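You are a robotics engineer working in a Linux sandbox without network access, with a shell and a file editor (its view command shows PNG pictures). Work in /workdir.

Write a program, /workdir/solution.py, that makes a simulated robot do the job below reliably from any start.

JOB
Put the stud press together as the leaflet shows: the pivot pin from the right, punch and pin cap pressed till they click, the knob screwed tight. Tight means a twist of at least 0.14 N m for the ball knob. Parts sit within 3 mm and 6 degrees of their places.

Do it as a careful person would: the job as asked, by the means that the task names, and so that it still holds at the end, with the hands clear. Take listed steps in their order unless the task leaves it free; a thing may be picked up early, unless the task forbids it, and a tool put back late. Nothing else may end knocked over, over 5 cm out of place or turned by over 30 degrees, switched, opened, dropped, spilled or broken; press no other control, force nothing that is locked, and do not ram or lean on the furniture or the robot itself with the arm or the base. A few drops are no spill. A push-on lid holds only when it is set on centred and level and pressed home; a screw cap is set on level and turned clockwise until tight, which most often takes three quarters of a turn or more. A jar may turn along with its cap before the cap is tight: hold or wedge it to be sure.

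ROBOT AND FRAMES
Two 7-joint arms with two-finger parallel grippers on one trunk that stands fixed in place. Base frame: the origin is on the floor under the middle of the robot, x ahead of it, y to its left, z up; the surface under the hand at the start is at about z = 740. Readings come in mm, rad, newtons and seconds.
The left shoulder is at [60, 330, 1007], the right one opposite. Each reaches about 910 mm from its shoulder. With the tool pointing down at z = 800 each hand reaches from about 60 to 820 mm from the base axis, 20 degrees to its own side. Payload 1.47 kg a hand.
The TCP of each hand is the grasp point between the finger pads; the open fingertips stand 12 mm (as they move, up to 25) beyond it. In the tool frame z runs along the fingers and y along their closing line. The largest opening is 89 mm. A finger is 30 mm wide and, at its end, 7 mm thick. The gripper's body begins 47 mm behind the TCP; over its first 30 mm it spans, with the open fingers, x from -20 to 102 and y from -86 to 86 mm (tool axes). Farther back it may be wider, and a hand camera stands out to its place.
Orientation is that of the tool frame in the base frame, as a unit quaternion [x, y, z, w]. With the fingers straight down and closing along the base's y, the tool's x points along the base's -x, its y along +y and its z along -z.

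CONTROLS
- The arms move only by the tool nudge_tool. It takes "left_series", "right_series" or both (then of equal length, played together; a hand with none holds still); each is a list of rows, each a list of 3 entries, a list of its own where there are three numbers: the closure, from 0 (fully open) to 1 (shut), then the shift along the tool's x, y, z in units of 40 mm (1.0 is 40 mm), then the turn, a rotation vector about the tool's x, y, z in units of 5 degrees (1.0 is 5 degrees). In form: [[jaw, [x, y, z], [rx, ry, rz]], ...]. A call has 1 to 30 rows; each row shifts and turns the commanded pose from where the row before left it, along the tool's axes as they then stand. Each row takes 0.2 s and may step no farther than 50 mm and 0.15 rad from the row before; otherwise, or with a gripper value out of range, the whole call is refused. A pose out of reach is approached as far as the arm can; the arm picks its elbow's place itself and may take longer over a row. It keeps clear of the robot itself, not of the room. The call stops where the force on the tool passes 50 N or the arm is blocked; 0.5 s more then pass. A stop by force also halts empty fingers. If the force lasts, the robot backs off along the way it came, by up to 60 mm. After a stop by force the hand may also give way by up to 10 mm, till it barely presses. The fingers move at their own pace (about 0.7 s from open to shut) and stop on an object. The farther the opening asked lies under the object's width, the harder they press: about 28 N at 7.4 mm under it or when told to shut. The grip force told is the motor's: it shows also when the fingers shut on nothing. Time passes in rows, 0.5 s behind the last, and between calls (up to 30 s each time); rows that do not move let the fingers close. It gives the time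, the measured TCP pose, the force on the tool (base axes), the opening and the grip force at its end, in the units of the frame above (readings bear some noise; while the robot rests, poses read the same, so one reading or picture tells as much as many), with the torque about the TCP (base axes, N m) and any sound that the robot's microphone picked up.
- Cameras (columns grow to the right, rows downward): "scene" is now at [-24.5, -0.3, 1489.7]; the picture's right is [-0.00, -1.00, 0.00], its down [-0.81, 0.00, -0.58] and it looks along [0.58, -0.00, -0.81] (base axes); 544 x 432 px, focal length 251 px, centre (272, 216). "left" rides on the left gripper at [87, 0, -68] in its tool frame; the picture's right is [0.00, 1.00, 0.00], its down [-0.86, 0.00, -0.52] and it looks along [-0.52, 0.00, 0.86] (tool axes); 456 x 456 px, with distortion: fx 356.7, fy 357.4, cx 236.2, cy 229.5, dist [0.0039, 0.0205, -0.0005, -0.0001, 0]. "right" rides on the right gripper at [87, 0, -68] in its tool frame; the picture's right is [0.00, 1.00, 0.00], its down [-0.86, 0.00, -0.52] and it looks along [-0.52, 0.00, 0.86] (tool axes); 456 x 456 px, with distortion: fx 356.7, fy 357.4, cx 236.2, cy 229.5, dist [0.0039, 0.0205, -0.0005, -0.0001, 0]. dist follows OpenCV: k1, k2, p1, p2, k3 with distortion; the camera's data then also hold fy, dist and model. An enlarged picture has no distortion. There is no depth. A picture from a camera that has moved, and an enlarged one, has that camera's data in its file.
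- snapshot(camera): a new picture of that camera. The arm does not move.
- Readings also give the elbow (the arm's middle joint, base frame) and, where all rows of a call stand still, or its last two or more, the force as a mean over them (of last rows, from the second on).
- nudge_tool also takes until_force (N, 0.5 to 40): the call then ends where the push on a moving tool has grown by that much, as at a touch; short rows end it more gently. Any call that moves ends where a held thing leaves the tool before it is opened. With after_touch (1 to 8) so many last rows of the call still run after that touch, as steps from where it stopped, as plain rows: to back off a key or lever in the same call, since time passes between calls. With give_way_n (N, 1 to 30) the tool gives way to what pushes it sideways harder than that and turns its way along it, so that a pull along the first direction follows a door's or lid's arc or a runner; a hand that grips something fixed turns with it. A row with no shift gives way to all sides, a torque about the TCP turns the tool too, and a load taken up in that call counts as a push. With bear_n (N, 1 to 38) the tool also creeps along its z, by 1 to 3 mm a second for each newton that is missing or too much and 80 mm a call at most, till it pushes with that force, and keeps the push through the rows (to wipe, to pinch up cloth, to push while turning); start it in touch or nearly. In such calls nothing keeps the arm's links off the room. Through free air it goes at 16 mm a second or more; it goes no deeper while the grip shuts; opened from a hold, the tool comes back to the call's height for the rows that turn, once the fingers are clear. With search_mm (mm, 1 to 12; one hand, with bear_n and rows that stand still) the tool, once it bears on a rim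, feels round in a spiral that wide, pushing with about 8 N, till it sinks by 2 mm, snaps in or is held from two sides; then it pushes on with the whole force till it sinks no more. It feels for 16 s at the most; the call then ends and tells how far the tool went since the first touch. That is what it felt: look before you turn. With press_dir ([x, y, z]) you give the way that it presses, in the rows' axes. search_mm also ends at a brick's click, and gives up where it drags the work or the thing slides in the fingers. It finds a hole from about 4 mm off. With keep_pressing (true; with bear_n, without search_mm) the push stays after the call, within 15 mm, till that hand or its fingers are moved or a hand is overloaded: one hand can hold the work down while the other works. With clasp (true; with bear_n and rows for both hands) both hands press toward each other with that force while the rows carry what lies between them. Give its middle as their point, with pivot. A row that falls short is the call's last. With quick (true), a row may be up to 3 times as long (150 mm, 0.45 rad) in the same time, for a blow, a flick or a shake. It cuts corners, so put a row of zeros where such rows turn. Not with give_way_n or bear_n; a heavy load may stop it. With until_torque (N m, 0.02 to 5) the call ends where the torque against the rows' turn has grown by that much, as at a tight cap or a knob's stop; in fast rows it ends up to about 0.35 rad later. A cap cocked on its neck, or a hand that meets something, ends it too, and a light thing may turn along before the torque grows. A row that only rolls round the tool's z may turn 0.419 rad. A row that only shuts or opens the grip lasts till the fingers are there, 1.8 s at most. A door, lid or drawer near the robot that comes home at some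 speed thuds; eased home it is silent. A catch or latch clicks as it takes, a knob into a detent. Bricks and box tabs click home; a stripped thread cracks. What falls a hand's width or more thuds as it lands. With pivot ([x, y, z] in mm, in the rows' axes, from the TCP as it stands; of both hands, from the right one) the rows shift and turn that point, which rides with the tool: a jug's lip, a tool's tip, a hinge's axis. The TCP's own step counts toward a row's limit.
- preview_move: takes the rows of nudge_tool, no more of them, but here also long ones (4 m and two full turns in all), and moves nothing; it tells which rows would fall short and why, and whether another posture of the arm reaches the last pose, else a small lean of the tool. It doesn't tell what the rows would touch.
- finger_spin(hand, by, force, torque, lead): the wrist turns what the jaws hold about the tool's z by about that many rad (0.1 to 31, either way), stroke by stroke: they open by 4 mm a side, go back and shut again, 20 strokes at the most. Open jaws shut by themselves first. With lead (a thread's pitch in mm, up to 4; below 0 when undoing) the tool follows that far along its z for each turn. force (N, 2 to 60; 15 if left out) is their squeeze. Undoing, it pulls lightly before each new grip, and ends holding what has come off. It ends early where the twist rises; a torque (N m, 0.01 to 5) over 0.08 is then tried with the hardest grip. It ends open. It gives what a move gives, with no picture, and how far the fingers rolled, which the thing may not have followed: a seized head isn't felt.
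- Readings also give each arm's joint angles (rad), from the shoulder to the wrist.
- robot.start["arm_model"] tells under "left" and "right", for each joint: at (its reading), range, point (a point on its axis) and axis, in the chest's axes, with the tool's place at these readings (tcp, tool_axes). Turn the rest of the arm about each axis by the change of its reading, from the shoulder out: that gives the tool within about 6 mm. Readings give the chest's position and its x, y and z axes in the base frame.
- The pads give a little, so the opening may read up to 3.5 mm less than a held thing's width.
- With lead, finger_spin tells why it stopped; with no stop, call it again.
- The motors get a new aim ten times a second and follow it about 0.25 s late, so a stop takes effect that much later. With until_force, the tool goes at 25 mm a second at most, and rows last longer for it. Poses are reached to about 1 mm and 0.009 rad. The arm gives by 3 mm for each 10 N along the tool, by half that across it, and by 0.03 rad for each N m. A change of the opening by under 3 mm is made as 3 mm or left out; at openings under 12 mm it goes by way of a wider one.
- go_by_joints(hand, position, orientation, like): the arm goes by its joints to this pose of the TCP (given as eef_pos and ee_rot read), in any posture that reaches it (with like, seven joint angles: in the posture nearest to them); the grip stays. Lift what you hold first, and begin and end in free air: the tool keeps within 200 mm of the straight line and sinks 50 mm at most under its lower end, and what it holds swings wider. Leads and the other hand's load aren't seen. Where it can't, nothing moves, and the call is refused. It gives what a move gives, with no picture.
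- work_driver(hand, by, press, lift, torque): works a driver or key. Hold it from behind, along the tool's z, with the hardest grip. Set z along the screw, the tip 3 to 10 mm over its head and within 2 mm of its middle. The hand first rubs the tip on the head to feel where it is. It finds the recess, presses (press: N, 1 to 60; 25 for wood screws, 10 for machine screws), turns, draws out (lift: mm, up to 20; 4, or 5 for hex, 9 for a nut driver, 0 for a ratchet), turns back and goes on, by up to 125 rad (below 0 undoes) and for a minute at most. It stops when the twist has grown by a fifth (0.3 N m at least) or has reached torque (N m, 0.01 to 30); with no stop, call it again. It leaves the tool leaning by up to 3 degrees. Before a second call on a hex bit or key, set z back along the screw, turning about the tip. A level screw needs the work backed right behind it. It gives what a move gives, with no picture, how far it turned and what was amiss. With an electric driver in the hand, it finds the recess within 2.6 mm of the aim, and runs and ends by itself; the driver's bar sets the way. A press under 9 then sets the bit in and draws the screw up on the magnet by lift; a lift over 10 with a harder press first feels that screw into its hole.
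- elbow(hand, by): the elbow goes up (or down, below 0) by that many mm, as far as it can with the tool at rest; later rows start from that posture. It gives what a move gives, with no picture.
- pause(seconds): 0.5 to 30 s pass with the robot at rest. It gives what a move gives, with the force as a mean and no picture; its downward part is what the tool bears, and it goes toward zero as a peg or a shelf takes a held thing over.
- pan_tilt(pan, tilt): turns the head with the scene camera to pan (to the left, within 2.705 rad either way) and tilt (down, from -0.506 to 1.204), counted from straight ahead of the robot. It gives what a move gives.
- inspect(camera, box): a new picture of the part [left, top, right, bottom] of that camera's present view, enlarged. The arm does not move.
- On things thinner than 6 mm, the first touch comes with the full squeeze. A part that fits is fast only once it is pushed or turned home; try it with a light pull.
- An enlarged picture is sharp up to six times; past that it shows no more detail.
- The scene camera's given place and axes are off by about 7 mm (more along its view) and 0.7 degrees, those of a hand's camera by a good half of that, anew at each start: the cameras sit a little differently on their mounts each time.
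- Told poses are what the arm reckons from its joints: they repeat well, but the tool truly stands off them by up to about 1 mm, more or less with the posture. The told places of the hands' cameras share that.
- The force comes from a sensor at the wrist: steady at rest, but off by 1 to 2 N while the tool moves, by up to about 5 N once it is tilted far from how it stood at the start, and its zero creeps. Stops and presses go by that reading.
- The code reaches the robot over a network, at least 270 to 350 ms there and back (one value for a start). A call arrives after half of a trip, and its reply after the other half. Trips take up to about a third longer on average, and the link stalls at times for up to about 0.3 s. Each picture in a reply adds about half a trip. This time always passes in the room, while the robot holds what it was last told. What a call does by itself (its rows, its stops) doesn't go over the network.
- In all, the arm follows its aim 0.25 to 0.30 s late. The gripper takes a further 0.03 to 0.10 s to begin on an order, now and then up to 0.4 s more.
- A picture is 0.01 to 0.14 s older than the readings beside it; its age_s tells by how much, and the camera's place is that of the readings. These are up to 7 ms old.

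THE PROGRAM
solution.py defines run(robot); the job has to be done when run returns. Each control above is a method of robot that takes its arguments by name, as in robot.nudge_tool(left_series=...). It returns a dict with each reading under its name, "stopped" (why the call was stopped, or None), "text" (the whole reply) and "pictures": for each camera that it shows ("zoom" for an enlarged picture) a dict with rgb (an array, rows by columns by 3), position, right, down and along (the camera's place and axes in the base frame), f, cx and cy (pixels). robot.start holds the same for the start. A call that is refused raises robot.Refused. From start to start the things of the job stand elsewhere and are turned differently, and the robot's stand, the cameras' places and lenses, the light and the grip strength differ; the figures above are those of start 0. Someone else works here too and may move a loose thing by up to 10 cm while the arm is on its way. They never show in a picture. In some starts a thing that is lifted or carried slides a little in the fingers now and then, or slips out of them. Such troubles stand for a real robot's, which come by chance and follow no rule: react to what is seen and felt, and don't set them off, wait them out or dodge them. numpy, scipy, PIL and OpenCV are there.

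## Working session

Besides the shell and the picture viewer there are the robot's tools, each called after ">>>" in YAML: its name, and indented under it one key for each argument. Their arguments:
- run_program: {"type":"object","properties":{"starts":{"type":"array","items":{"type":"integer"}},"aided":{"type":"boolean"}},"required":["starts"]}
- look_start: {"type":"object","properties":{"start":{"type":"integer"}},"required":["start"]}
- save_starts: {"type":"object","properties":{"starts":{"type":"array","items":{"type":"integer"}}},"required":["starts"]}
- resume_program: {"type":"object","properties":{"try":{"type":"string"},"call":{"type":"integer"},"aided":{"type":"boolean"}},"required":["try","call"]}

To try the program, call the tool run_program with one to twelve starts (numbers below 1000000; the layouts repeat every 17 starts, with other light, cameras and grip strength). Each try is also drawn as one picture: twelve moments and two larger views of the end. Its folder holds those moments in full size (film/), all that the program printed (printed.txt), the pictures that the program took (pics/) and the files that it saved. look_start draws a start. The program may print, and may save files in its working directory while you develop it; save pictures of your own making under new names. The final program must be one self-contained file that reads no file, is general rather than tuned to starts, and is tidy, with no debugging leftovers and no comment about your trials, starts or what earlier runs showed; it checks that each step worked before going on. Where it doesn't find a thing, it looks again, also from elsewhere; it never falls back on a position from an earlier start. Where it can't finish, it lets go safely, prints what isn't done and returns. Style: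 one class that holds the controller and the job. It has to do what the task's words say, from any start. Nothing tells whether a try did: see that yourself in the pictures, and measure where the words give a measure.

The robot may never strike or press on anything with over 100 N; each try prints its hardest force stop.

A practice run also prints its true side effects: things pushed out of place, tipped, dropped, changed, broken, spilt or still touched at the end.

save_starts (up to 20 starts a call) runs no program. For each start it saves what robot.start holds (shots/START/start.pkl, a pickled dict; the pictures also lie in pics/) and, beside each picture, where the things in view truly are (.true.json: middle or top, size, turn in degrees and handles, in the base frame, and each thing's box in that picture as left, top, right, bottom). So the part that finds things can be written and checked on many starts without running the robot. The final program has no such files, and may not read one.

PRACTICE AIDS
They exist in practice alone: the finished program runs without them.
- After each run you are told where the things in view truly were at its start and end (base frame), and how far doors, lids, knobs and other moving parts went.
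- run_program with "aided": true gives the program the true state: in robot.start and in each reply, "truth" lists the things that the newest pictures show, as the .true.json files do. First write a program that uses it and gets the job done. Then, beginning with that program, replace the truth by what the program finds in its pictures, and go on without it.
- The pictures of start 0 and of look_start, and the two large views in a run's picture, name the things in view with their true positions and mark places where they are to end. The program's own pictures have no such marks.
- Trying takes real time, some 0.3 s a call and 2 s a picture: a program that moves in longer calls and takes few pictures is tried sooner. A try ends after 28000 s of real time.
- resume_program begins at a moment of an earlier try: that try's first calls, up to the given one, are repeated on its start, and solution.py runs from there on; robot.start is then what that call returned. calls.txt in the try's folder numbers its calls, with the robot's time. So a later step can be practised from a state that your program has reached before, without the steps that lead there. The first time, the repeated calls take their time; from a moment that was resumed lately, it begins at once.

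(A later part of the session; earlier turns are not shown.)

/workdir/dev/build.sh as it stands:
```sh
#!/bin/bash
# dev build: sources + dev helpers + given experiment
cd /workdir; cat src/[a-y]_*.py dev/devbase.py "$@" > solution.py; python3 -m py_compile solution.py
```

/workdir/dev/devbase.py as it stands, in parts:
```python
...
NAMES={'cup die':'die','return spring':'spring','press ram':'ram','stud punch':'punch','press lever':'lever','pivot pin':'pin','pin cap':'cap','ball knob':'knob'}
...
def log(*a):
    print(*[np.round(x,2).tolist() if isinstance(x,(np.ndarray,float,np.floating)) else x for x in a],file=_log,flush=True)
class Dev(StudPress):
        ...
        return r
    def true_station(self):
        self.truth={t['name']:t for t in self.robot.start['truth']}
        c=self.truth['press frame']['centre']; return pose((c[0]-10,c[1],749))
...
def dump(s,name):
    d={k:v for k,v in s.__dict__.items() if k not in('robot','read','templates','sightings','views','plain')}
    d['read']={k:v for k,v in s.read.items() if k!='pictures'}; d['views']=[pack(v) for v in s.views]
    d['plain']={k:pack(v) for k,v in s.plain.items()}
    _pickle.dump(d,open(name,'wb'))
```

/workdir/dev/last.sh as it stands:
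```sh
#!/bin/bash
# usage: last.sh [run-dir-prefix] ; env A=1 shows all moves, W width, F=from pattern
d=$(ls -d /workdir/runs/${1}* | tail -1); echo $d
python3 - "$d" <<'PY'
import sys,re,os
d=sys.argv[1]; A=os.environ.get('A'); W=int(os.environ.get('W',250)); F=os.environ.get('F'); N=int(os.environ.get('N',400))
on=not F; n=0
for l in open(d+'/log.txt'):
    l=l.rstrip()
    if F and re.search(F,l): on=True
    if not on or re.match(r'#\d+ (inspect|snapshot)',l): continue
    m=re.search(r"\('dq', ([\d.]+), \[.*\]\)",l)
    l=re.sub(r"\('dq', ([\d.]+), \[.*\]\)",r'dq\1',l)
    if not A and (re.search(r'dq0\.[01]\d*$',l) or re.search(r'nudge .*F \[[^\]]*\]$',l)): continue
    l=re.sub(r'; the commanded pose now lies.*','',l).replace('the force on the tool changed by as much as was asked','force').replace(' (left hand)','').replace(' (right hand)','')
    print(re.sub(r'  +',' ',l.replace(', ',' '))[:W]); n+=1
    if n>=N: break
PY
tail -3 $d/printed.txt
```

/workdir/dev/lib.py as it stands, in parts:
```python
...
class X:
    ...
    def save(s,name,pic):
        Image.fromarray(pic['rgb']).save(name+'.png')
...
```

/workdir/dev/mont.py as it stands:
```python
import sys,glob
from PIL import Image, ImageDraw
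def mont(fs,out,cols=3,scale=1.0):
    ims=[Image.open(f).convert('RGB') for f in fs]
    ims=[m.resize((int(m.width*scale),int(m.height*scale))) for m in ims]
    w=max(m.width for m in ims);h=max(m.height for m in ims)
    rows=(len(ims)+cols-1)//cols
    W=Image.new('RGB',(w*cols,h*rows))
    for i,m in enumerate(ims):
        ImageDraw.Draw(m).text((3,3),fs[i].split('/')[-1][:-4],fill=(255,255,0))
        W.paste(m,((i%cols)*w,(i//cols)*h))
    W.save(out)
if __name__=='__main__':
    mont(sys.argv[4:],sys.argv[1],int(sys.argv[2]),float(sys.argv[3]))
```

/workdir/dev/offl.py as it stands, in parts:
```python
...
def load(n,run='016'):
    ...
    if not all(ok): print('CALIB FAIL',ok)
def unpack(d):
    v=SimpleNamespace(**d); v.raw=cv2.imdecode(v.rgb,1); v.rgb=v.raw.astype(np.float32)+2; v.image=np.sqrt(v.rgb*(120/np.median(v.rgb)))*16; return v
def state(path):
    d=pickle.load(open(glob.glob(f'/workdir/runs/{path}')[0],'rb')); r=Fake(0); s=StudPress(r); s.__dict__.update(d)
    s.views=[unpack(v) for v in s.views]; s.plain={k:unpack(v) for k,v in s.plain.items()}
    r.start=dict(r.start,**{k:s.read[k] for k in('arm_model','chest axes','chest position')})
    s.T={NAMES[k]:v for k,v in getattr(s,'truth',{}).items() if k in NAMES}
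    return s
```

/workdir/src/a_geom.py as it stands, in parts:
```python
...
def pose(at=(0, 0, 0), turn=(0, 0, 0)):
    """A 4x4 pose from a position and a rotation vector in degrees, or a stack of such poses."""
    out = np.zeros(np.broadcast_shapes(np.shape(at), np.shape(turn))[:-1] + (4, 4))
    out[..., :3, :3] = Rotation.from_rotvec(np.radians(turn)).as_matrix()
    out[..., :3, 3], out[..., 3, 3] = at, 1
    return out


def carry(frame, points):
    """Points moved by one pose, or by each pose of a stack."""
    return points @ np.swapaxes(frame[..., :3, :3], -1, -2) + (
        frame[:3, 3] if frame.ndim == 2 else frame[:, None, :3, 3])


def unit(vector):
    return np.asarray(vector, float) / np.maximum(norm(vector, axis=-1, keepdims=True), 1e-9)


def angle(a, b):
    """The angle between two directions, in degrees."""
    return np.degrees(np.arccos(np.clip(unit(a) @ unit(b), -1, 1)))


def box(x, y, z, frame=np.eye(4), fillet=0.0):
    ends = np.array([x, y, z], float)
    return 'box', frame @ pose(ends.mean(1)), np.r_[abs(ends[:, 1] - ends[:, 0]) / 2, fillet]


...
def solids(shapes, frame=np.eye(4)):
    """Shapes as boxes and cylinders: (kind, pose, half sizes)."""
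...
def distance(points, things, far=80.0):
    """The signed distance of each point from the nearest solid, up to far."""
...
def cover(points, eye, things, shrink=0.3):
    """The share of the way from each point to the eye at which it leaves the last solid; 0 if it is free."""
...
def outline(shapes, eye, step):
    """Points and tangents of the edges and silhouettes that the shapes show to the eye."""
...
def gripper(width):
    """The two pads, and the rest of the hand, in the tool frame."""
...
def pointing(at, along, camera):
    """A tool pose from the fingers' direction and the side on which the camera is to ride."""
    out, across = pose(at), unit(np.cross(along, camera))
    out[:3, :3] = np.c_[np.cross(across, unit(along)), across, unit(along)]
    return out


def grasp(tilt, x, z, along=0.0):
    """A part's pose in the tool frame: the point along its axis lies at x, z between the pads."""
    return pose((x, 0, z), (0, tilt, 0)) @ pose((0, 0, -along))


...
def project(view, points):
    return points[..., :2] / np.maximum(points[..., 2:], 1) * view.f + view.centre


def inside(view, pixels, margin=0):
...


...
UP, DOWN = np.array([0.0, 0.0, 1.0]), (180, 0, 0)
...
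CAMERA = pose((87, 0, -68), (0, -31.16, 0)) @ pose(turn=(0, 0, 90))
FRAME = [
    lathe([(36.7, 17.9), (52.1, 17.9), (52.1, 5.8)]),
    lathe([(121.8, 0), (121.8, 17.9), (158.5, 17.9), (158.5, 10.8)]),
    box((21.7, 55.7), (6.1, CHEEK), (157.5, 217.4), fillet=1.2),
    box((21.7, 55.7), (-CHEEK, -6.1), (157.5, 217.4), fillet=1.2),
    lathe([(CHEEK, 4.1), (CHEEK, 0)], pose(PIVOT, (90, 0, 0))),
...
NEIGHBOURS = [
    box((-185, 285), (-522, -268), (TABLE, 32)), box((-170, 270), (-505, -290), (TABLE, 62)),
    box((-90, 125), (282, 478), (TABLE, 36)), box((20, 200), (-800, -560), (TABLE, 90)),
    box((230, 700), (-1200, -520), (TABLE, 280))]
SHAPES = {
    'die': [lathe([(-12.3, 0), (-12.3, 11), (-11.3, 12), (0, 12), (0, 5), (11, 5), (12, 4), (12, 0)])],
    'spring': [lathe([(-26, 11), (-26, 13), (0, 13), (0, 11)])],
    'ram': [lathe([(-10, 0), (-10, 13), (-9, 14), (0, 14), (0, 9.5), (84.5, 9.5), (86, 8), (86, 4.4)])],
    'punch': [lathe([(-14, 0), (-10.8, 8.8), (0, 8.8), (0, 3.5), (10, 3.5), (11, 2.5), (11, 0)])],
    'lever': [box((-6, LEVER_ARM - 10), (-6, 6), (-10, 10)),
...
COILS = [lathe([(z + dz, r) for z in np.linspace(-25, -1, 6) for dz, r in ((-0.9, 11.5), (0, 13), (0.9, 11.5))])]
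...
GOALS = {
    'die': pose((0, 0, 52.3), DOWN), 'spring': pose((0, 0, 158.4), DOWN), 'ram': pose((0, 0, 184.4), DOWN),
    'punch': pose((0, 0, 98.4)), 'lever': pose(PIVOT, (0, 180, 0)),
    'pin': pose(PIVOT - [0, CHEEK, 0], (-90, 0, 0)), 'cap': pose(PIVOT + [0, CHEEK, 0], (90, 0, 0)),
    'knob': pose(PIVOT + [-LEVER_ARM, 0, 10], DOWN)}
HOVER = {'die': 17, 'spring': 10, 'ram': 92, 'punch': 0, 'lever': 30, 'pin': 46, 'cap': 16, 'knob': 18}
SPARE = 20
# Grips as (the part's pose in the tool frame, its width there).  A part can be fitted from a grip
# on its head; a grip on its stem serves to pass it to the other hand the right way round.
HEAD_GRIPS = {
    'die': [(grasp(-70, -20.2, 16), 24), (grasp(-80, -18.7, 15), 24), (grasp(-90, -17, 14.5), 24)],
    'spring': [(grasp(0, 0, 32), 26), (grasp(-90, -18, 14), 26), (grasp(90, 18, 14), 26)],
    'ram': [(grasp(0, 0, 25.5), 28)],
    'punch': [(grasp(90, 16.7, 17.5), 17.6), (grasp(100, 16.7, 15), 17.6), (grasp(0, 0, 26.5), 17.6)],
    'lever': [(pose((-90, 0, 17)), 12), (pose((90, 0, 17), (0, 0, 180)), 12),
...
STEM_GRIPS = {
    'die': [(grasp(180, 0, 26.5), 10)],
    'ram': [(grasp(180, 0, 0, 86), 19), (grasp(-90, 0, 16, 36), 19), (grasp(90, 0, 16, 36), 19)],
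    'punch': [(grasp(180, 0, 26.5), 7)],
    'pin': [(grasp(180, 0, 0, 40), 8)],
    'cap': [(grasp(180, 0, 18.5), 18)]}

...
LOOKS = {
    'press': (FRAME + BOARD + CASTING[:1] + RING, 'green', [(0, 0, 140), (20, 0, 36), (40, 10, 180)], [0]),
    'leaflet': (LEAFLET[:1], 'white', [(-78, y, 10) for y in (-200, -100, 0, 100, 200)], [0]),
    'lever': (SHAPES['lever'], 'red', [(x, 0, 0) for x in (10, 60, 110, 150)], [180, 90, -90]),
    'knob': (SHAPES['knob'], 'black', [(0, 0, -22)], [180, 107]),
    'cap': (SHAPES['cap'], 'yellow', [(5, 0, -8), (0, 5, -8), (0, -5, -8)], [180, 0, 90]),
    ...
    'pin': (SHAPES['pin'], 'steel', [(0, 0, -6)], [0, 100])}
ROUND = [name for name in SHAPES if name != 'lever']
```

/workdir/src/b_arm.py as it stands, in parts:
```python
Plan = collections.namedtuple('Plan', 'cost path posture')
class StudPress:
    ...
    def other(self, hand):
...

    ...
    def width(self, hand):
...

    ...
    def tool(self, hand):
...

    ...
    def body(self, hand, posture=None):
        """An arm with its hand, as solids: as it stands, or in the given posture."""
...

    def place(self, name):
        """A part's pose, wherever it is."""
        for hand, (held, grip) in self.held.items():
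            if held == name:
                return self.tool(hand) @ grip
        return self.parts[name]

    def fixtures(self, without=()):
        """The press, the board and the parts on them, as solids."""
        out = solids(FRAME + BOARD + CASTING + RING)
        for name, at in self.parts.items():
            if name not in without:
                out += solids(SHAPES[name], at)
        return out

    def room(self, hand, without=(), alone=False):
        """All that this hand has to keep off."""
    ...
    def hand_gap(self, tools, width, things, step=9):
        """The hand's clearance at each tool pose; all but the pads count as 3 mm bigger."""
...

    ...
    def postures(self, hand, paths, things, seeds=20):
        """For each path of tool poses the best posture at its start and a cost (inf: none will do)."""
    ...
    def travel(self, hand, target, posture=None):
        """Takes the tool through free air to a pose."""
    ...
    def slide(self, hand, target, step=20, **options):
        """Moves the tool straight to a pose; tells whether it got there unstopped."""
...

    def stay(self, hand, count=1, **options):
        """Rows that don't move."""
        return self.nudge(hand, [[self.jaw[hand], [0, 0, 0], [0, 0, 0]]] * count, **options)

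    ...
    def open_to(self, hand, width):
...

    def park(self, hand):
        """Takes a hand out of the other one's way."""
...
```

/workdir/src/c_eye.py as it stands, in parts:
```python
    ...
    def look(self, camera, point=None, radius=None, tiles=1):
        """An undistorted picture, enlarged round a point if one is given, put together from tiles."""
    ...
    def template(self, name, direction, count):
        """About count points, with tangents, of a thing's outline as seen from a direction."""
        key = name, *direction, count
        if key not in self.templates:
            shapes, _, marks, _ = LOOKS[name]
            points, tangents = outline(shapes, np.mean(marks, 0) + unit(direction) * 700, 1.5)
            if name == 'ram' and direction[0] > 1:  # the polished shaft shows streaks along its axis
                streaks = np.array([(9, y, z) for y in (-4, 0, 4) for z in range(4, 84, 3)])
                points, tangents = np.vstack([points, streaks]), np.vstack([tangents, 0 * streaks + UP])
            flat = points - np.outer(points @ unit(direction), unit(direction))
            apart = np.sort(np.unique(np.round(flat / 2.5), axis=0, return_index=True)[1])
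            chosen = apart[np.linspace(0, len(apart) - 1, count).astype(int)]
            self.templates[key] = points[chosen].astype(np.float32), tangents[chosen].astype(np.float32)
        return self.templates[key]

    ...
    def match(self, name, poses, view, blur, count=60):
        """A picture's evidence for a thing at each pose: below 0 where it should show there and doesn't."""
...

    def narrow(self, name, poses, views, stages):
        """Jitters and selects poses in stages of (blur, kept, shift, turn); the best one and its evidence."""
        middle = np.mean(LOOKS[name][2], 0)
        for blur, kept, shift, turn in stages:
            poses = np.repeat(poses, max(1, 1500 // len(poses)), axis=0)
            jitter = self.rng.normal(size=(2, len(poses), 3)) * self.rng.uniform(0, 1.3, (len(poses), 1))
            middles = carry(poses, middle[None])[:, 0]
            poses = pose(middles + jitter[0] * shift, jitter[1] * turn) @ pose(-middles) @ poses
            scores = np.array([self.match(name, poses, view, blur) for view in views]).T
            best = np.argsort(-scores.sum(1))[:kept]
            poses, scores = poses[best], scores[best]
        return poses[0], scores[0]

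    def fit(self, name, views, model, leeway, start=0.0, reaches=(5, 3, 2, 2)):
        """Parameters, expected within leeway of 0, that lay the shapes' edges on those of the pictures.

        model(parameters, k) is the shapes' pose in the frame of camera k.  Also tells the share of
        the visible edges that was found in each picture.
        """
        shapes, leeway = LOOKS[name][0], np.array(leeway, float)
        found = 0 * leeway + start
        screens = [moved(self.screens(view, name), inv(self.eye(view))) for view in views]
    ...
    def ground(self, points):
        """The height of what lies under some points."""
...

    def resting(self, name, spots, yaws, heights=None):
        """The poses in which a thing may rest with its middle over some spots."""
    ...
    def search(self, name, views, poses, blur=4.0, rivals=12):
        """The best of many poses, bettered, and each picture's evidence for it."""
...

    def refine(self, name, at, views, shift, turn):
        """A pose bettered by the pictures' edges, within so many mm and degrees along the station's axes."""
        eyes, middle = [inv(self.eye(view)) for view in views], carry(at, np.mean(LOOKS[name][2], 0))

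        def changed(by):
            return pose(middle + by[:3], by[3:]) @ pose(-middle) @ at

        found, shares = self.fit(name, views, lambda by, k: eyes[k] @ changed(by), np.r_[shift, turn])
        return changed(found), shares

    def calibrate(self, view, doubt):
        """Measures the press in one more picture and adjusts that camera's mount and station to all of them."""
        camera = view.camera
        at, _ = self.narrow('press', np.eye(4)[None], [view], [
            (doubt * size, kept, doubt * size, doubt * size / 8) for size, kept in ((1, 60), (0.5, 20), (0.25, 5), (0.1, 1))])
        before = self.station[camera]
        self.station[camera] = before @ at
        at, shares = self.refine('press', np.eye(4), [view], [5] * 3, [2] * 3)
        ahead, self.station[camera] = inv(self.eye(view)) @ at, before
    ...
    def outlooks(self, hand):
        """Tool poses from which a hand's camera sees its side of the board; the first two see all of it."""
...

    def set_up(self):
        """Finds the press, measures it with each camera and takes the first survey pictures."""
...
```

```bash
cd /workdir && python3 - <<'EOF'
p='src/a_geom.py'; s=open(p).read()
s=s.replace('''def box(x, y, z''','''def realigned(old, new):
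    """A round part's new pose, spun about its axis so that it differs least from the old one."""
    turn = unit(np.cross(old[:3, 2], new[:3, 2])) * angle(old[:3, 2], new[:3, 2])
    return pose(new[:3, 3], turn) @ pose(-old[:3, 3]) @ old


def box(x, y, z''',1)
s=s.replace("ROUND = [","MIDDLES = {name: np.mean(look[2], 0) for name, look in LOOKS.items()}\nROUND = [")
s=s.replace("HOVER = {'die': 17, 'spring': 10, 'ram': 92, 'punch': 0,","HOVER = {'die': 17, 'spring': 10, 'ram': 92, 'punch': 0,")
s=s.replace("'die': pose((0, 0, 52.3), DOWN), 'spring': pose((0, 0, 158.4), DOWN), 'ram': pose((0, 0, 184.4), DOWN),","'die': pose((0, 0, 52.1), DOWN), 'spring': pose((0, 0, 158.5), DOWN), 'ram': pose((0, 0, 184.5), DOWN),")
s=s.replace("'punch': pose((0, 0, 98.4))","'punch': pose((0, 0, 98.5))")
s=s.replace("""    'cap': [(grasp(180, 0, 18.5), 18)]}""","""    'cap': [(grasp(180, 0, 18.5), 18)],
    'knob': [(grasp(tilt, 0, 13, -22), 34) for tilt in (-90, 90)]}""")
open(p,'w').write(s)

p='src/c_eye.py'; s=open(p).read()
s=s.replace("""                streaks = np.array([(9, y, z) for y in (-4, 0, 4) for z in range(4, 84, 3)])
                points, tangents = np.vstack([points, streaks]), np.vstack([tangents, 0 * streaks + UP])""","""                streak = np.array([(9, 0, z) for z in range(4, 84, 3)])
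                points, tangents = np.vstack([points, streak]), np.vstack([tangents, 0 * streak + UP])""").replace("shows streaks along","shows a streak along")
s=s.replace("""            shapes, _, marks, _ = LOOKS[name]
            points, tangents = outline(shapes, np.mean(marks, 0) + unit""","""            points, tangents = outline(LOOKS[name][0], MIDDLES[name] + unit""")
s=s.replace("np.mean(LOOKS[name][2], 0)","MIDDLES[name]")
a=s.index('    def narrow('); b=s.index('    def fit(')
s=s[:a]+'''    def narrow(self, name, poses, views, stages, axes=np.eye(3)):
        """Jitters and selects poses in stages of (blur, kept, shift, turn); the best one and its evidence."""
        for blur, kept, shift, turn in stages:
            poses = np.repeat(poses, max(1, 1500 // len(poses)), axis=0)
            jitter = self.rng.normal(size=(2, len(poses), 3)) * self.rng.uniform(0, 1.3, (len(poses), 1))
            middles = carry(poses, MIDDLES[name][None])[:, 0]
            poses = pose(middles + (jitter[0] * shift) @ axes.T, (jitter[1] * turn) @ axes.T) @ pose(-middles) @ poses
            scores = np.array([self.match(name, poses, view, blur) for view in views]).T
            best = np.argsort(-scores.sum(1))[:kept]
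            poses, scores = poses[best], scores[best]
        return poses[0], scores[0]

'''+s[b:]
a=s.index('    def refine('); b=s.index('    def calibrate(')
s=s[:a]+'''    def refine(self, name, at, views, shift, turn, axes=np.eye(3), rough=None):
        """A pose bettered by the pictures' edges, within so many mm and degrees along the given axes."""
        eyes, middle = [inv(self.eye(view)) for view in views], carry(at, MIDDLES[name])
        start = np.eye(4) if rough is None else pose(-middle) @ rough @ inv(at) @ pose(middle)
        start = np.r_[start[:3, 3] @ axes, Rotation.from_matrix(start[:3, :3]).as_rotvec(degrees=True) @ axes]

        def changed(by):
            return pose(middle + axes @ by[:3], axes @ by[3:]) @ pose(-middle) @ at

        found, shares = self.fit(name, views, lambda by, k: eyes[k] @ changed(by), np.r_[shift, turn], start)
        return changed(found), shares

    def anchored(self, view):
        """The view, with its camera's place put right by the edges of the press in it."""
        at, shares = self.refine('press', np.eye(4), [view], [0.7] * 3, [0.12] * 3)
        if shares[0] > 0.5:
            view.told = self.station[view.camera] @ inv(at) @ inv(self.station[view.camera]) @ view.told
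        return view

    def measure(self, name, cameras, shift=(3, 3, 3), turn=(3, 3, 3), focus=None):
        """Betters a part's pose from close pictures and tells their evidence for it.

        The part may be off by about shift and turn: along the tool's axes if a hand holds it.
        """
        at, holder = self.place(name), self.holder(name)
        point, radius = focus or (MIDDLES[name], {'lever': 105, 'ram': 70}.get(name, 42))
        views = [self.look(camera, carry(at, np.array(point)), radius) for camera in cameras]
        if distance(carry(at, np.array([point])), solids(FRAME))[0] < 60:
            views = [self.anchored(view) for view in views]
        axes = self.tool(holder)[:3, :3] if holder else np.eye(3)
        stages = [(blur, kept, np.multiply(shift, size), np.multiply(turn, size))
                  for blur, kept, size in ((2.5, 40, 1), (1.2, 15, 0.4), (0.6, 1, 0.15))]
        rough, evidence = self.narrow(name, at[None], views, stages, axes)
        rough = realigned(at, rough) if name in ROUND else rough
        fine, shares = self.refine(name, at, views, shift, turn, axes, rough)
        self.note(name, views, at, rough, fine, evidence, shares)
        if evidence.max() > 0.1:
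            self.put(name, realigned(at, fine) if name in ROUND else fine)
        return evidence

    def watch(self, hand, points, across=None, keep_off=(), name=None):
        """Takes a hand to where its camera sees some points, if possible square to another line of sight."""
        points, things = np.array(points, float), self.room(hand) + list(keep_off)
        screens = self.room(hand, [name])
        tools, costs = [], []
        for azimuth, height, away in itertools.product(np.radians(range(0, 360, 30)), (0.15, 0.6, 1.5, 6), (190, 260)):
            toward = -unit([np.cos(azimuth), np.sin(azimuth), height])
            eye = pointing(points.mean(0) - toward * away, toward, UP)
            cost = 8 * (cover(points, eye[:3, 3], screens) > 0).mean() + away / 150
            cost += 0 if across is None else 4 * (toward @ unit(across)) ** 2
            tools += [eye @ pose(turn=(0, 0, roll)) @ inv(CAMERA) for roll in range(0, 360, 90)]
            costs += [cost] * 4
        costs += np.maximum(35 - self.hand_gap(np.array(tools), self.width(hand), things, 15), 0) * 0.3
        plan = self.best(hand, np.array(tools)[:, None], things, [self.width(hand)], costs, 60)
        if plan.path is None:
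            raise RuntimeError(f'the {hand} camera finds no place to look from')
        self.travel(hand, plan.path[0], plan.posture)

'''+s[b:]
s+='''
    def take_survey(self, shift=0):
        """Fresh pictures of the whole board from the head and from each free hand."""
        free = [hand for hand in self.hands if hand not in self.held]
        for hand in free:
            self.park(hand)
        self.views.append(self.look('scene', (30 + shift, 0, 0), 330, 2))
        for hand in free:
            for outlook in self.outlooks(hand)[:2]:
                self.travel(hand, pose((shift, 0, abs(shift) / 2)) @ outlook)
                self.views.append(self.look(hand, tiles=2))
            self.park(hand)

    def locate(self, name):
        """Finds a loose part in the survey's pictures; while it is in doubt, looks closer or from elsewhere."""
        spots = np.mgrid[-270:330:6, -300:330:6].reshape(2, -1).T
        spots = spots[distance(np.c_[spots, self.ground(spots) + 12], self.fixtures() + solids(NEIGHBOURS)) > 6]
        poses = self.resting(name, spots, np.arange(0, 360, 10))
        free = [hand for hand in self.hands if hand not in self.held]
        shifts, examined = [-120, 120] + [0] * (not self.views), []
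        while True:
            at, evidence = self.search(name, self.views, poses) if self.views else (np.eye(4), np.zeros(1))
            self.note(name, self.views, at, at, at, evidence, evidence)
            middle = carry(at, MIDDLES[name])
            if evidence.sum() > 0.7 and (evidence > 0.1).sum() > 1:
                break
            for view in self.views:
                view.maps.clear()
            again = sum(norm(middle - spot) < 25 for spot in examined)
            if evidence.sum() > 0.2 and again < 2 and len(examined) < 6 and free:
                hand = free[0] if middle[1] > 0 else free[-1]
                points = carry(at, np.array(LOOKS[name][2], float))
                self.watch(hand, points + UP * 3, middle - self.eye(self.views[-1])[:3, 3])
                self.views.append(self.look(hand, middle, 110))
                self.park(hand)
                examined.append(middle)
            elif shifts:
                self.take_survey(shifts.pop())
            else:
                raise RuntimeError(f"the {name} can't be found")
        if name != 'spring':
            at = self.refine(name, at, self.views, [2] * 3, [3] * 3)[0]
        if name in ROUND and abs(at[2, 2]) > (0.9 if name == 'knob' else 0.97):
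            upright = self.resting(name, carry(at, MIDDLES[name])[None, :2], [0])
            upright = upright[np.argmax(upright[:, 2, 2] * np.sign(at[2, 2]))]
            at = upright if abs(carry(upright, MIDDLES[name])[2] - middle[2]) < 4.5 else at
        self.parts[name] = at

    def survey(self):
        """Locates all parts whose place isn't known."""
        for name in ('lever', 'knob', 'cap', 'die', 'punch', 'ram', 'spring', 'pin'):
            if name not in self.parts and not self.holder(name):
                self.locate(name)
        self.views = []
'''
open(p,'w').write(s)

p='src/b_arm.py'; s=open(p).read()
a=s.index('    def place('); b=s.index('    def fixtures(')
s=s[:a]+'''    def holder(self, name):
        return next((hand for hand in self.held if self.held[hand][0] == name), None)

    def place(self, name):
        """A part's pose, wherever it is."""
        hand = self.holder(name)
        return self.tool(hand) @ self.held[hand][1] if hand else self.parts[name]

    def put(self, name, at):
        """Notes a part's pose, wherever it is."""
        hand = self.holder(name)
        if hand:
            self.held[hand] = name, inv(self.tool(hand)) @ at
        else:
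            self.parts[name] = at

'''+s[b:]
s=s.replace('''    def stay(self''','''    def reach(self, hand, target, step=10, **options):
        """Slides to a pose and then makes up for what the arm fell short."""
        if not self.slide(hand, target, step, **options):
            return False
        for _ in range(2):
            short = target @ inv(self.tool(hand))
            if norm(carry(short, TIP_POINTS @ target[:3, :3].T + self.tool(hand)[:3, 3])
                    - carry(self.tool(hand), TIP_POINTS), axis=1).max() > 0.35:
                self.slide(hand, short @ inv(self.station[hand]) @ self.aim[hand])
        return True

    def stay(self''')
s=s.replace("""            short = target @ inv(self.tool(hand))
            if norm(carry(short, TIP_POINTS @ target[:3, :3].T + self.tool(hand)[:3, 3])
                    - carry(self.tool(hand), TIP_POINTS), axis=1).max() > 0.35:
                self.slide(hand, short @ inv(self.station[hand]) @ self.aim[hand])
""","""            short = inv(self.tool(hand)) @ target
            if norm(short[:3, 3]) > 0.35 or abs(short[:3, :3] - np.eye(3)).max() > 0.004:
                self.slide(hand, inv(self.station[hand]) @ self.aim[hand] @ short)
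""")
open(p,'w').write(s)
EOF
cat > src/d_job.py <<'EOF'

    # ------------------------------------------------------------ taking parts

    def best(self, hand, paths, things, widths, extra=0.0, tries=24):
        """Of some paths the one with the most room and the best posture, as a plan."""
        paths = np.array(paths)
        gaps = np.min([self.hand_gap(paths.reshape(-1, 4, 4), width, things) for width in widths], axis=0)
        gaps = gaps.reshape(len(paths), -1)
        costs = np.maximum(10 - gaps, 0).mean(1) * 0.25 + np.where(gaps.min(1) > 0.4, extra, np.inf)
        order = [i for i in np.argsort(costs)[:tries] if np.isfinite(costs[i])]
        plans = [Plan(costs[i] + cost, paths[i], posture)
                 for i, (cost, posture) in zip(order, self.postures(hand, paths[order], things) if order else [])]
        return min([Plan(np.inf, None, None)] + plans, key=lambda plan: plan.cost)

    def spins(self, name):
        return [pose(turn=(0, 0, turn)) for turn in range(0, 360, 15 if name in ROUND else 360)]

    def plan_pick(self, hand, name, grip, width, at=None, things=None):
        at = self.place(name) if at is None else at
        paths = [[at @ spin @ inv(grip) @ pose((0, 0, -back)) for back in (55, 25, 0)] for spin in self.spins(name)]
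        return self.best(hand, paths, things or self.room(hand, [name]), (width + SPARE, width))

    def plan_fit(self, hand, name, grip, width, alone=False):
        """A way to the part's place on which the hand's camera can see it."""
        paths, blind = [], []
        for spin in self.spins(name):
            hover, home = (GOALS[name] @ pose((0, 0, -back)) @ spin @ inv(grip) for back in (HOVER[name], 0))
            paths.append([hover @ pose((0, 0, -45)), hover, home])
            blind.append(cover(GOALS[name][None, :3, 3] - 5 * GOALS[name][:3, 2], (home @ CAMERA)[:3, 3], solids(FRAME))[0])
        return self.best(hand, paths, self.room(hand, [name], alone), (width + 8, width), 2.0 * np.sign(blind))

    def lose(self, name, trouble):
        self.parts.pop(name, None)
        raise RuntimeError(trouble)

    def pick(self, hand, name, grip, width):
        """Takes a part from where it lies, or from the other hand."""
        giver, plan = self.holder(name), self.plan_pick(hand, name, grip, width)
        if plan.path is None:
            raise RuntimeError(f'the {hand} hand finds no room at the {name}')
        self.open_to(hand, width + SPARE)
        self.travel(hand, plan.path[0], plan.posture)
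        before = self.place(name)
        if giver:
            self.measure(name, self.hands, (3, 1, 3), (2, 5, 2))
        elif name not in self.done and self.measure(name, [hand], (3, 3, 0.6), (0.5, 0.5, 4)).max() < 0.1:
            self.lose(name, f'the {name} is no longer where it was')
        target = self.place(name) @ inv(before) @ plan.path[-1]
        self.reach(hand, target @ pose((0, 0, -35)))
        if not self.reach(hand, target, until_force=7):
            self.lose(name, f'the {hand} hand met something on its way to the {name}')
        self.open_to(hand, 0)
        if not -4 < self.width(hand) - width < 2:
            self.lose(name, f'the {hand} hand missed the {name}')
        if giver:
            self.let_go(giver)
        self.held[hand] = name, grip
        self.parts.pop(name)

    def let_go(self, hand, back=50):
        name, grip = self.held.pop(hand)
        self.parts[name] = self.tool(hand) @ grip
        self.open_to(hand, self.width(hand) + 12)
        self.slide(hand, self.tool(hand) @ pose((0, 0, -back)), 12)

    def pass_over(self, giver, grips):
        """Holds a part out and takes it with the other hand in one of these grips; tells if there was a way."""
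        taker, (name, grip) = self.other(giver), self.held[giver]
        side = 1 if giver == 'left' else -1
        offers = [[pose((-30, 0, 290), (-side * pitch, 0, 0)) @ pose(turn=(0, 180, 0)) @ pose(turn=(0, 0, roll))]
                  for pitch in (90, 50, 10) for roll in range(0, 360, 45)]
        around = self.room(giver, alone=True)
        found = self.postures(giver, offers, around)
        droop = [2 * (name == 'ram') * norm((offer[0] @ grip)[:2, 2]) for offer in offers]
        choices = []
        for i in np.argsort([cost + sag for (cost, _), sag in zip(found, droop)]):
            cost, posture = found[i]
            if np.isfinite(cost) and sum(np.isfinite(choice[0]) for choice in choices) < 6:
                things = around + self.body(giver, posture)
                choices += [(cost + droop[i] + 0.3 * k
                             + self.plan_pick(taker, name, *new, offers[i][0] @ grip, things).cost, i, k)
                            for k, new in enumerate(grips)]
        cost, i, k = min(choices + [(np.inf, 0, 0)])
        if np.isfinite(cost):
            self.park(taker)
            self.travel(giver, offers[i][0], found[i][1])
            self.pick(taker, name, *grips[k])
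        return np.isfinite(cost)

    def fetch(self, name, hands):
        """Gets a part into one of these hands so that it can be fitted; tells the hand."""
        fits = {(hand, k): self.plan_fit(hand, name, *grip, True).cost + 0.3 * k
                for hand in hands for k, grip in enumerate(HEAD_GRIPS[name])}
        fitter, stems = min(fits, key=fits.get)[0], STEM_GRIPS.get(name, [])
        finals = {hand: [grip for k, grip in enumerate(HEAD_GRIPS[name]) if np.isfinite(fits.get((hand, k), np.inf))]
                  for hand in self.hands}
        if not self.holder(name):
            self.survey()
            ways = [(cost, hand, HEAD_GRIPS[name][k]) for (hand, k), cost in fits.items() if np.isfinite(cost)]
            if not self.held:
                ways += [(10, self.other(fitter), grip) for grip in stems]
                ways += [(20, fitter, grip) for grip in HEAD_GRIPS[name] + stems if stems]
            costs = [cost + self.plan_pick(hand, name, *grip, things=self.room(hand, [name], not self.held)).cost
                     for cost, hand, grip in ways]
            if not np.isfinite(min(costs + [np.inf])):
                raise RuntimeError(f'no hand can take the {name}')
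            _, hand, grip = ways[np.argmin(costs)]
            if not self.held:
                self.park(self.other(hand))
            self.pick(hand, name, *grip)
            self.slide(hand, pose(UP * 55) @ self.tool(hand))
        for _ in range(4):
            hand = self.holder(name)
            grip, taker = self.held[hand][1], self.other(hand)
            if any(angle(grip[:3, 2], final[:3, 2]) < 25 and norm(grip[:3, 3] - final[:3, 3]) < 15
                   for final, _ in finals[hand]):
                return hand
            if not (self.pass_over(hand, finals[taker]) or self.pass_over(hand, stems + HEAD_GRIPS[name])):
                break
        raise RuntimeError(f"the {name} can't be gripped the right way")

    # ------------------------------------------------------------ fitting parts

    def tool_for(self, name, back):
        """The tool's pose that holds a part so many mm before its place."""
        hand, goal = self.holder(name), GOALS[name] @ pose((0, 0, -back))
        return (realigned(self.place(name), goal) if name in ROUND else goal) @ inv(self.held[hand][1])

    def short(self, name):
        """How far a part still is from its place, along the way in."""
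        return (GOALS[name][:3, 3] - self.place(name)[:3, 3]) @ GOALS[name][:3, 2]

    def present(self, name, focus=None):
        """Holds a part in line before its place, as the cameras see it; tells which cameras look on."""
        hand = self.holder(name)
        helper, cameras = self.other(hand), [hand, 'scene']
        if helper not in self.held:
            self.park(helper)
        plan = self.plan_fit(hand, name, self.held[hand][1], self.width(hand))
        if plan.path is None:
            raise RuntimeError(f'no room to fit the {name}')
        self.travel(hand, plan.path[0], plan.posture)
        if helper not in self.held:
            hand_parts = sum(gripper(self.width(hand) + 12), [])
            swept = [solid for tool in plan.path[1:] for solid in solids(hand_parts, tool)]
            points = [carry(GOALS[name], point - UP * back) for point in WATCHED[name] for back in (0, HOVER[name])]
            self.watch(helper, points, points[0] - (plan.path[1] @ CAMERA)[:3, 3], swept, name)
            cameras.append(helper)
        for back, size in ((20, 1), (0, 0.5)):
            self.reach(hand, self.tool_for(name, HOVER[name]) @ pose((0, 0, -back)))
            self.measure(name, cameras, np.multiply((3, 1, 3), size), np.multiply((2, 5, 2), size), focus)
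        self.reach(hand, self.tool_for(name, HOVER[name]))
        return cameras

    def seat(self, name, force=10):
        """Pushes a part that is in line into its place, feeling for the way in if it sticks."""
        hand, axis = self.holder(name), GOALS[name][:3, 2]
        self.slide(hand, self.tool_for(name, -2.5), 4, until_force=6)
        if self.short(name) > 1.5:
            self.stay(hand, 2, bear_n=force, search_mm=3, press_dir=(axis @ self.tool(hand)[:3, :3]).tolist())
        if self.short(name) > 2.5:
            raise RuntimeError(f"the {name} doesn't go in")

    def check(self, name, cameras):
        """Makes sure that the cameras see a part in its place."""
        self.parts[name] = GOALS[name]
        if self.measure(name, cameras, (1.5,) * 3, (2,) * 3).max() < 0.1:
            self.lose(name, f"the {name} isn't in its place")
        off = inv(GOALS[name]) @ self.parts[name]
        if norm(off[:3, 3]) > 2.7 or angle(off[:3, 2], UP) > 6:
            raise RuntimeError(f"the {name} doesn't sit right")

    def drop_in(self, name):
        """Sets the die, the spring or the ram into its place from above."""
        hand = self.fetch(name, self.hands)
        cameras = self.present(name)
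        self.seat(name)
        self.let_go(hand)
        self.check(name, cameras)
EOF
python3 - <<'EOF'
p='/workdir/src/a_geom.py'; s=open(p).read()
s=s.replace("SPARE = 20\n","""WATCHED = {'die': [(0, 0, -3), (0, 0, -11)], 'spring': [(0, 0, -2), (0, 0, -13)], 'ram': [(0, 0, 15), (0, 0, 80)],
           'punch': [(0, 0, 6)], 'lever': [(25, 0, -10), (60, 0, 0)], 'pin': [(0, 0, -3)], 'cap': [(0, 0, -3)],
           'knob': [(0, 0, -3), (0, 0, -12)]}
SPARE = 20
""")
open(p,'w').write(s)
p='/workdir/dev/devbase.py'; s=open(p).read()
s=s.replace("    def true_station(self):","""    def note(self,name,views,at,rough,fine,ev,sh):
        m=lambda T: carry(T,MIDDLES[name]); self.k=getattr(self,'k',0)+1
        t=[t for n,t in getattr(self,'truth',{}).items() if NAMES.get(n)==name]
        log(f'  M{self.k}',name,''.join(v.camera[0] for v in views),'at',fine[:3,3].round(1),'ax',fine[:3,2].round(3).tolist(),'d',(m(fine)-m(at)).round(1),round(float(angle(at[:3,2],fine[:3,2])),1),'r-f',round(float(norm(m(fine)-m(rough))),1),'ev',ev,'sh',sh if sh is not ev else '',
            ('true',(np.array(t[0]['centre'])-self.S0[:3,3]).tolist(),t[0]['tilt']) if t and hasattr(self,'S0') else '')
        ims=[]
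        for v in views[-4:]:
            im=np.clip(v.rgb-2,0,255).astype(np.uint8).copy(); E=self.eye(v)
            for nm,T,col in ((name,fine,(255,0,255)),('press',np.eye(4),(0,255,255))):
                p=carry(T,outline(LOOKS[nm][0],(inv(T)@E)[:3,3],1.0)[0]); p=p[cover(p,E[:3,3],self.screens(v,nm)+(solids(SHAPES[name],fine) if nm=='press' else []),1.5)==0]
                u=project(v,carry(inv(E),p)); u=np.round(u[inside(v,u)]).astype(int); im[u[:,1],u[:,0]]=col
            if im.shape[0]>500:
                u=project(v,carry(inv(E),m(fine))).astype(int); im=np.array(_Image.fromarray(im).crop((u[0]-220,u[1]-220,u[0]+220,u[1]+220)))
            ims.append(np.pad(im,((0,456-im.shape[0]),(0,0),(0,0))))
        if ims: _Image.fromarray(np.hstack(ims)).save(f'M{self.k:02d}_{name}.jpg',quality=92)
    def true_station(self):""")
s+='''
def unpack(d):
    v=SimpleNamespace(**d); v.rgb=cv2.imdecode(v.rgb,1).astype(np.float32)+2; v.image=np.sqrt(v.rgb*(120/np.median(v.rgb)))*16; return v
def resumed(robot,path):
    d=_pickle.load(open(path,'rb')); now=dict(robot.start)
    robot.start.update({k:d['read'][k] for k in('arm_model','chest axes','chest position')}); robot.start['pictures']={}
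    s=Dev(robot); s.__dict__.update(d); s.views=[unpack(v) for v in s.views]; s.plain={k:unpack(v) for k,v in s.plain.items()}
    return s
'''
open(p,'w').write(s)
EOF
cat > dev/e5.py <<'EOF'
def run(robot):
    s=Dev(robot); s.S0=s.true_station()
    s.set_up(); s.survey(); dump(s,'s0.pkl'); log('CHECKPOINT s0',s.n)
    for name in ('die','spring','ram'):
        log('=====',name)
        s.drop_in(name); s.done.append(name); dump(s,f's_{name}.pkl'); log('CHECKPOINT',name,s.n)
EOF
dev/build.sh dev/e5.py
```

```text
(no output)
```

>>> run_program:
  starts: [10]
  aided: true

```text
start 10: the program crashed; ended at 207 s after 107 calls; force stops 0; side effects: none; picture: runs/019_start10/film.png
truly, at the start (base frame, mm): cup die middle [450.0, -185.0, 791.0], turned -90.0 degrees; return spring middle [502.0, 187.0, 762.0], turned 178.0 degrees; press ram middle [385.0, 115.0, 797.0], turned 103.0 degrees; press lever middle [476.0, -105.0, 765.0], turned -90.0 degrees; pivot pin middle [560.0, -185.0, 777.0], turned 90.0 degrees; stud punch middle [505.0, -185.0, 792.0], turned -90.0 degrees; pin cap middle [458.0, 190.0, 756.0], turned -12.0 degrees; ball knob middle [468.0, 122.0, 768.0], turned 131.0 degrees; press frame middle [480.0, 10.0, 857.0], turned -90.0 degrees; press board middle [475.0, 10.0, 765.0], turned -90.0 degrees; folded teal t-shirt middle [485.0, 386.0, 770.0], turned -89.0 degrees; yellow t-shirt middle [410.0, -377.0, 766.0], its own corners (two of the hem, then the upper outer ends) [[466.0, -332.0, 760.0], [463.0, -364.0, 745.0], [407.0, -349.0, 745.0], [464.0, -481.0, 745.0]], the middle of its top edge [376.0, -393.0, 748.0], 23% lying open; folded teal t-shirt middle [491.0, 391.0, 750.0], turned -91.0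 degrees
truly, at the end (base frame, mm): cup die middle [470.0, 10.0, 801.0], turned -64.0 degrees; return spring middle [503.0, 189.0, 762.0], turned 179.0 degrees; press ram middle [385.0, 115.0, 797.0], turned 103.0 degrees; press lever middle [476.0, -105.0, 765.0], turned -90.0 degrees; pin cap middle [458.0, 190.0, 756.0], turned -12.0 degrees; ball knob middle [468.0, 122.0, 768.0], turned 131.0 degrees; press frame middle [480.0, 10.0, 857.0], turned -90.0 degrees; folded teal t-shirt middle [485.0, 386.0, 770.0], turned -89.0 degrees; folded teal t-shirt middle [491.0, 391.0, 750.0], turned -91.0 degrees; press board middle [475.0, 10.0, 765.0], turned -90.0 degrees; stud press leaflet middle [776.0, 308.0, 873.0], turned -87.0 degrees
Traceback (most recent call last):
  File "solution.py", line 1341, in run
    s.drop_in(name); s.done.append(name); dump(s,f's_{name}.pkl'); log('CHECKPOINT',name,s.n)
    ~~~~~~~~~^^^^^^
  File "solution.py", line 1253, in drop_in
    hand = self.fetch(name, self.hands)
  File "solution.py", line 1189, in fetch
    self.slide(hand, pose(UP * 55) @ self.tool(hand))
    ~~~~~~~~~~^^^^^^^^^^^^^^^^^^^^^^^^^^^^^^^^^^^^^^^
  File "solution.py", line 663, in slide
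    return not self.nudge(hand, rows, **options)['stopped']
               ~~~~~~~~~~^^^^^^^^^^^^^^^^^^^^^^^
  File "solution.py", line 651, in nudge
    self.check_hold(hand)
    ~~~~~~~~~~~~~~~^^^^^^
  File "solution.py", line 681, in check_hold
    raise RuntimeError(f'the {self.held.pop(hand)[0]} slipped out')
RuntimeError: the spring slipped out
```

```bash
cd /workdir && wc -l solution.py; W=230 dev/last.sh | head -60; A=1 F='M1[0-9] spring' dev/last.sh | head -20; ls runs/019_start10/*.jpg
```

```text
1341 solution.py
/workdir/runs/019_start10
 M1 lever sllrr at [89.4 -115.3 9.9] ax [-0.004 -0.001 -1.0] d [0.0 0.0 0.0] 0.0 r-f 0.0 ev [0.45 0.27 0.02 0.59 0.41] sh ('true' [6.0 -115.0 16.0] 0)
 M2 knob sllrr at [1.9 112.0 -0.2] ax [0.188 0.001 -0.982] d [0.0 0.0 0.0] 0.0 r-f 0.0 ev [0.48 0.51 0.62 0.1 -0.0] sh ('true' [-2.0 112.0 19.0] 0)
 M3 cap sllrr at [-11.5 179.7 0.3] ax [0.023 -0.008 -1.0] d [0.0 0.0 0.0] 0.0 r-f 0.0 ev [0.54 0.59 0.51 -0.0 -0.0] sh ('true' [-12.0 180.0 7.0] 0)
 M4 ram sllrr at [-84.8 105.0 10.4] ax [0.004 -0.001 1.0] d [0.0 0.0 0.0] 0.0 r-f 0.0 ev [0.27 0.4 0.34 -0.0 0.15] sh ('true' [-85.0 105.0 48.0] 0)
 M5 spring sllrr at [30.1 177.4 -0.4] ax [-0.097 0.022 -0.995] d [0.0 0.0 0.0] 0.0 r-f 0.0 ev [0.21 0.26 0.46 -0.0 -0.0] sh ('true' [32.0 177.0 13.0] 0)
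CHECKPOINT s0 52
===== die
 M6 die l at [-19.7 -195.4 41.0] ax [0.004 0.0 -1.0] d [0.2 -0.4 -0.2] 0.2 r-f 0.6 ev [0.63] sh [0.99] ('true' [-20.0 -195.0 42.0] 0)
#61 t130 nudge l [-27.8 -195.2 64.8] w 44.0 F [0.0 -0.0 0.2] {'until_force': 7}
 M7 die lsr at [-11.5 -5.3 71.9] ax [0.162 0.091 -0.983] d [3.5 3.4 -4.3] 10.9 r-f 0.3 ev [0.38 -0.0 -0.0] sh [0.56 0.0 0.22] ('true' [-16.0 -8.0 77.0] 1)
 M8 die lsr at [1.4 0.6 69.8] ax [0.007 0.0 -1.0] d [0.9 0.5 1.1] 0.4 r-f 0.5 ev [-0.0 -0.0 -0.0] sh [0.0 0.0 0.3] ('true' [-3.0 -1.0 75.0] 12)
#84 t163 nudge l [-6.0 -5.4 88.3] w 23.6 F [0.6 0.1 0.4] {'until_force': 6} stopped in row 5: force
#85 t170 nudge l [-2.9 -3.1 80.9] w 23.6 F [0.3 0.2 1.0] {'bear_n': 10 'search_mm': 3 'press_dir': [-0.86 0.01 0.51]} the left tool went since the first touch: [3.2 2.3 -7.2] | stopped in row 2: it sank and bears again or is held 
 M9 die lsr at [0.0 -0.0 51.9] ax [0.002 -0.011 -1.0] d [0.0 0.1 -0.2] 0.6 r-f 0.5 ev [0.48 -0.0 0.31] sh [0.86 0.0 0.79] ('true' [0.0 0.0 52.0] 0)
CHECKPOINT die 90
===== spring
#97 t193 go_by r [12.5 155.0 311.2] w 46.0 F [0.3 0.2 -0.3] dq0.2
 M10 spring r at [30.5 176.6 -1.3] ax [0.0 0.008 -1.0] d [-1.0 -0.7 -1.2] 0.5 r-f 0.3 ev [0.61] sh [0.79] ('true' [32.0 177.0 13.0] 0)
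#103 t202 nudge r [30.1 176.5 30.8] w 46.0 F [0.5 0.1 0.3] {'until_force': 7}
#107 t207 nudge r [30.5 175.7 85.1] w 0.0 F [0.5 -0.1 -0.6] stopped in row 3: the held thing left the tool; the commanded pose is now the measured one
  File "solution.py", line 681, in check_hold
    raise RuntimeError(f'the {self.held.pop(hand)[0]} slipped out')
RuntimeError: the spring slipped out
/workdir/runs/019_start10
 M10 spring r at [30.5 176.6 -1.3] ax [0.0 0.008 -1.0] d [-1.0 -0.7 -1.2] 0.5 r-f 0.3 ev [0.61] sh [0.79] ('true' [32.0 177.0 13.0] 0)
#100 t197 nudge r [30.6 176.3 65.3] w 46.0 F [0.5 0.1 0.1]
#101 t198 nudge r [29.8 176.0 65.7] w 46.0 F [0.1 -0.1 0.0]
#102 t200 nudge r [30.5 175.9 66.0] w 46.0 F [0.3 0.1 -0.1]
#103 t202 nudge r [30.1 176.5 30.8] w 46.0 F [0.5 0.1 0.3] {'until_force': 7}
#104 t203 nudge r [30.5 176.4 30.7] w 46.0 F [0.3 0.0 0.1]
#105 t204 nudge r [30.9 176.5 30.8] w 46.0 F [0.4 0.0 0.0]
#106 t206 nudge r [30.8 176.5 30.7] w 25.2 F [0.1 -0.2 0.0]
#107 t207 nudge r [30.5 175.7 85.1] w 0.0 F [0.5 -0.1 -0.6] stopped in row 3: the held thing left the tool; the commanded pose is now the measured one
  File "solution.py", line 681, in check_hold
    raise RuntimeError(f'the {self.held.pop(hand)[0]} slipped out')
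RuntimeError: the spring slipped out
runs/019_start10/M01_lever.jpg
runs/019_start10/M02_knob.jpg
runs/019_start10/M03_cap.jpg
runs/019_start10/M04_ram.jpg
runs/019_start10/M05_spring.jpg
runs/019_start10/M06_die.jpg
runs/019_start10/M07_die.jpg
runs/019_start10/M08_die.jpg
runs/019_start10/M09_die.jpg
runs/019_start10/M10_spring.jpg
```

```bash
cd /workdir && python3 dev/mont.py /tmp/m.png 1 1 runs/019_start10/M0{7,8,9}*.jpg; A=1 F='M6 die' N=26 W=150 dev/last.sh
```

```text
/workdir/runs/019_start10
 M6 die l at [-19.7 -195.4 41.0] ax [0.004 0.0 -1.0] d [0.2 -0.4 -0.2] 0.2 r-f 0.6 ev [0.63] sh [0.99] ('true' [-20.0 -195.0 42.0] 0)
#59 t126 nudge l [-60.9 -195.0 77.0] w 44.0 F [0.2 0.1 0.2]
#60 t128 nudge l [-61.1 -195.3 77.5] w 44.0 F [0.0 -0.0 0.5]
#61 t130 nudge l [-27.8 -195.2 64.8] w 44.0 F [0.0 -0.0 0.2] {'until_force': 7}
#62 t131 nudge l [-27.7 -195.4 66.3] w 44.0 F [0.2 0.0 0.2]
#63 t132 nudge l [-28.8 -195.6 65.2] w 44.0 F [0.2 0.0 -0.0]
#64 t133 nudge l [-28.6 -196.0 65.2] w 23.6 F [-0.4 -0.4 1.0]
#65 t135 nudge l [-28.3 -195.7 119.8] w 23.6 F [0.6 0.5 -0.6]
#66 t137 go_by l [-43.9 -25.0 109.4] w 23.6 F [0.1 0.1 -0.6] dq0.03
#67 t140 go_by r [-159.1 -327.6 411.5] w 88.8 F [0.4 -0.1 0.2] dq0.04
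#68 t142 go_by r [-124.0 -208.9 382.3] w 88.8 F [0.4 -0.2 -0.3] dq0.03
#69 t144 go_by r [-32.5 -130.4 284.5] w 88.8 F [0.7 -0.1 0.0] dq0.01
#70 t146 go_by r [74.9 -129.6 128.5] w 88.8 F [0.5 -0.4 -0.7] dq0.04
#71 t147 nudge l [-23.0 -13.3 100.5] w 23.6 F [-0.1 -0.2 -0.3]
 M7 die lsr at [-11.5 -5.3 71.9] ax [0.162 0.091 -0.983] d [3.5 3.4 -4.3] 10.9 r-f 0.3 ev [0.38 -0.0 -0.0] sh [0.56 0.0 0.22] ('true' [-16.0 -8.0 77.0
#75 t152 nudge l [-6.8 -5.3 99.4] w 23.6 F [-0.1 -0.6 -0.8]
#76 t154 nudge l [-6.4 -5.1 100.6] w 23.6 F [0.3 -0.1 -0.3]
#77 t154 nudge l [-6.1 -5.1 99.5] w 23.6 F [0.4 -0.3 -0.4]
 M8 die lsr at [1.4 0.6 69.8] ax [0.007 0.0 -1.0] d [0.9 0.5 1.1] 0.4 r-f 0.5 ev [-0.0 -0.0 -0.0] sh [0.0 0.0 0.3] ('true' [-3.0 -1.0 75.0] 12)
#81 t159 nudge l [-6.1 -5.1 99.5] w 23.6 F [0.3 -0.3 -0.4]
#82 t160 nudge l [-7.3 -5.0 100.6] w 23.6 F [0.2 0.2 -0.5]
#83 t161 nudge l [-5.9 -6.0 99.3] w 23.6 F [0.3 0.0 -0.6]
#84 t163 nudge l [-6.0 -5.4 88.3] w 23.6 F [0.6 0.1 0.4] {'until_force': 6} stopped in row 5: force
#85 t170 nudge l [-2.9 -3.1 80.9] w 23.6 F [0.3 0.2 1.0] {'bear_n': 10 'search_mm': 3 'press_dir': [-0.86 0.01 0.51]} the left tool went since the fir
#86 t171 nudge l [-2.9 -3.0 80.9] w 35.2 F [0.2 0.2 0.2]
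#87 t173 nudge l [-40.1 -24.2 105.7] w 35.2 F [0.3 0.1 -0.2]
  File "solution.py", line 681, in check_hold
    raise RuntimeError(f'the {self.held.pop(hand)[0]} slipped out')
RuntimeError: the spring slipped out
```

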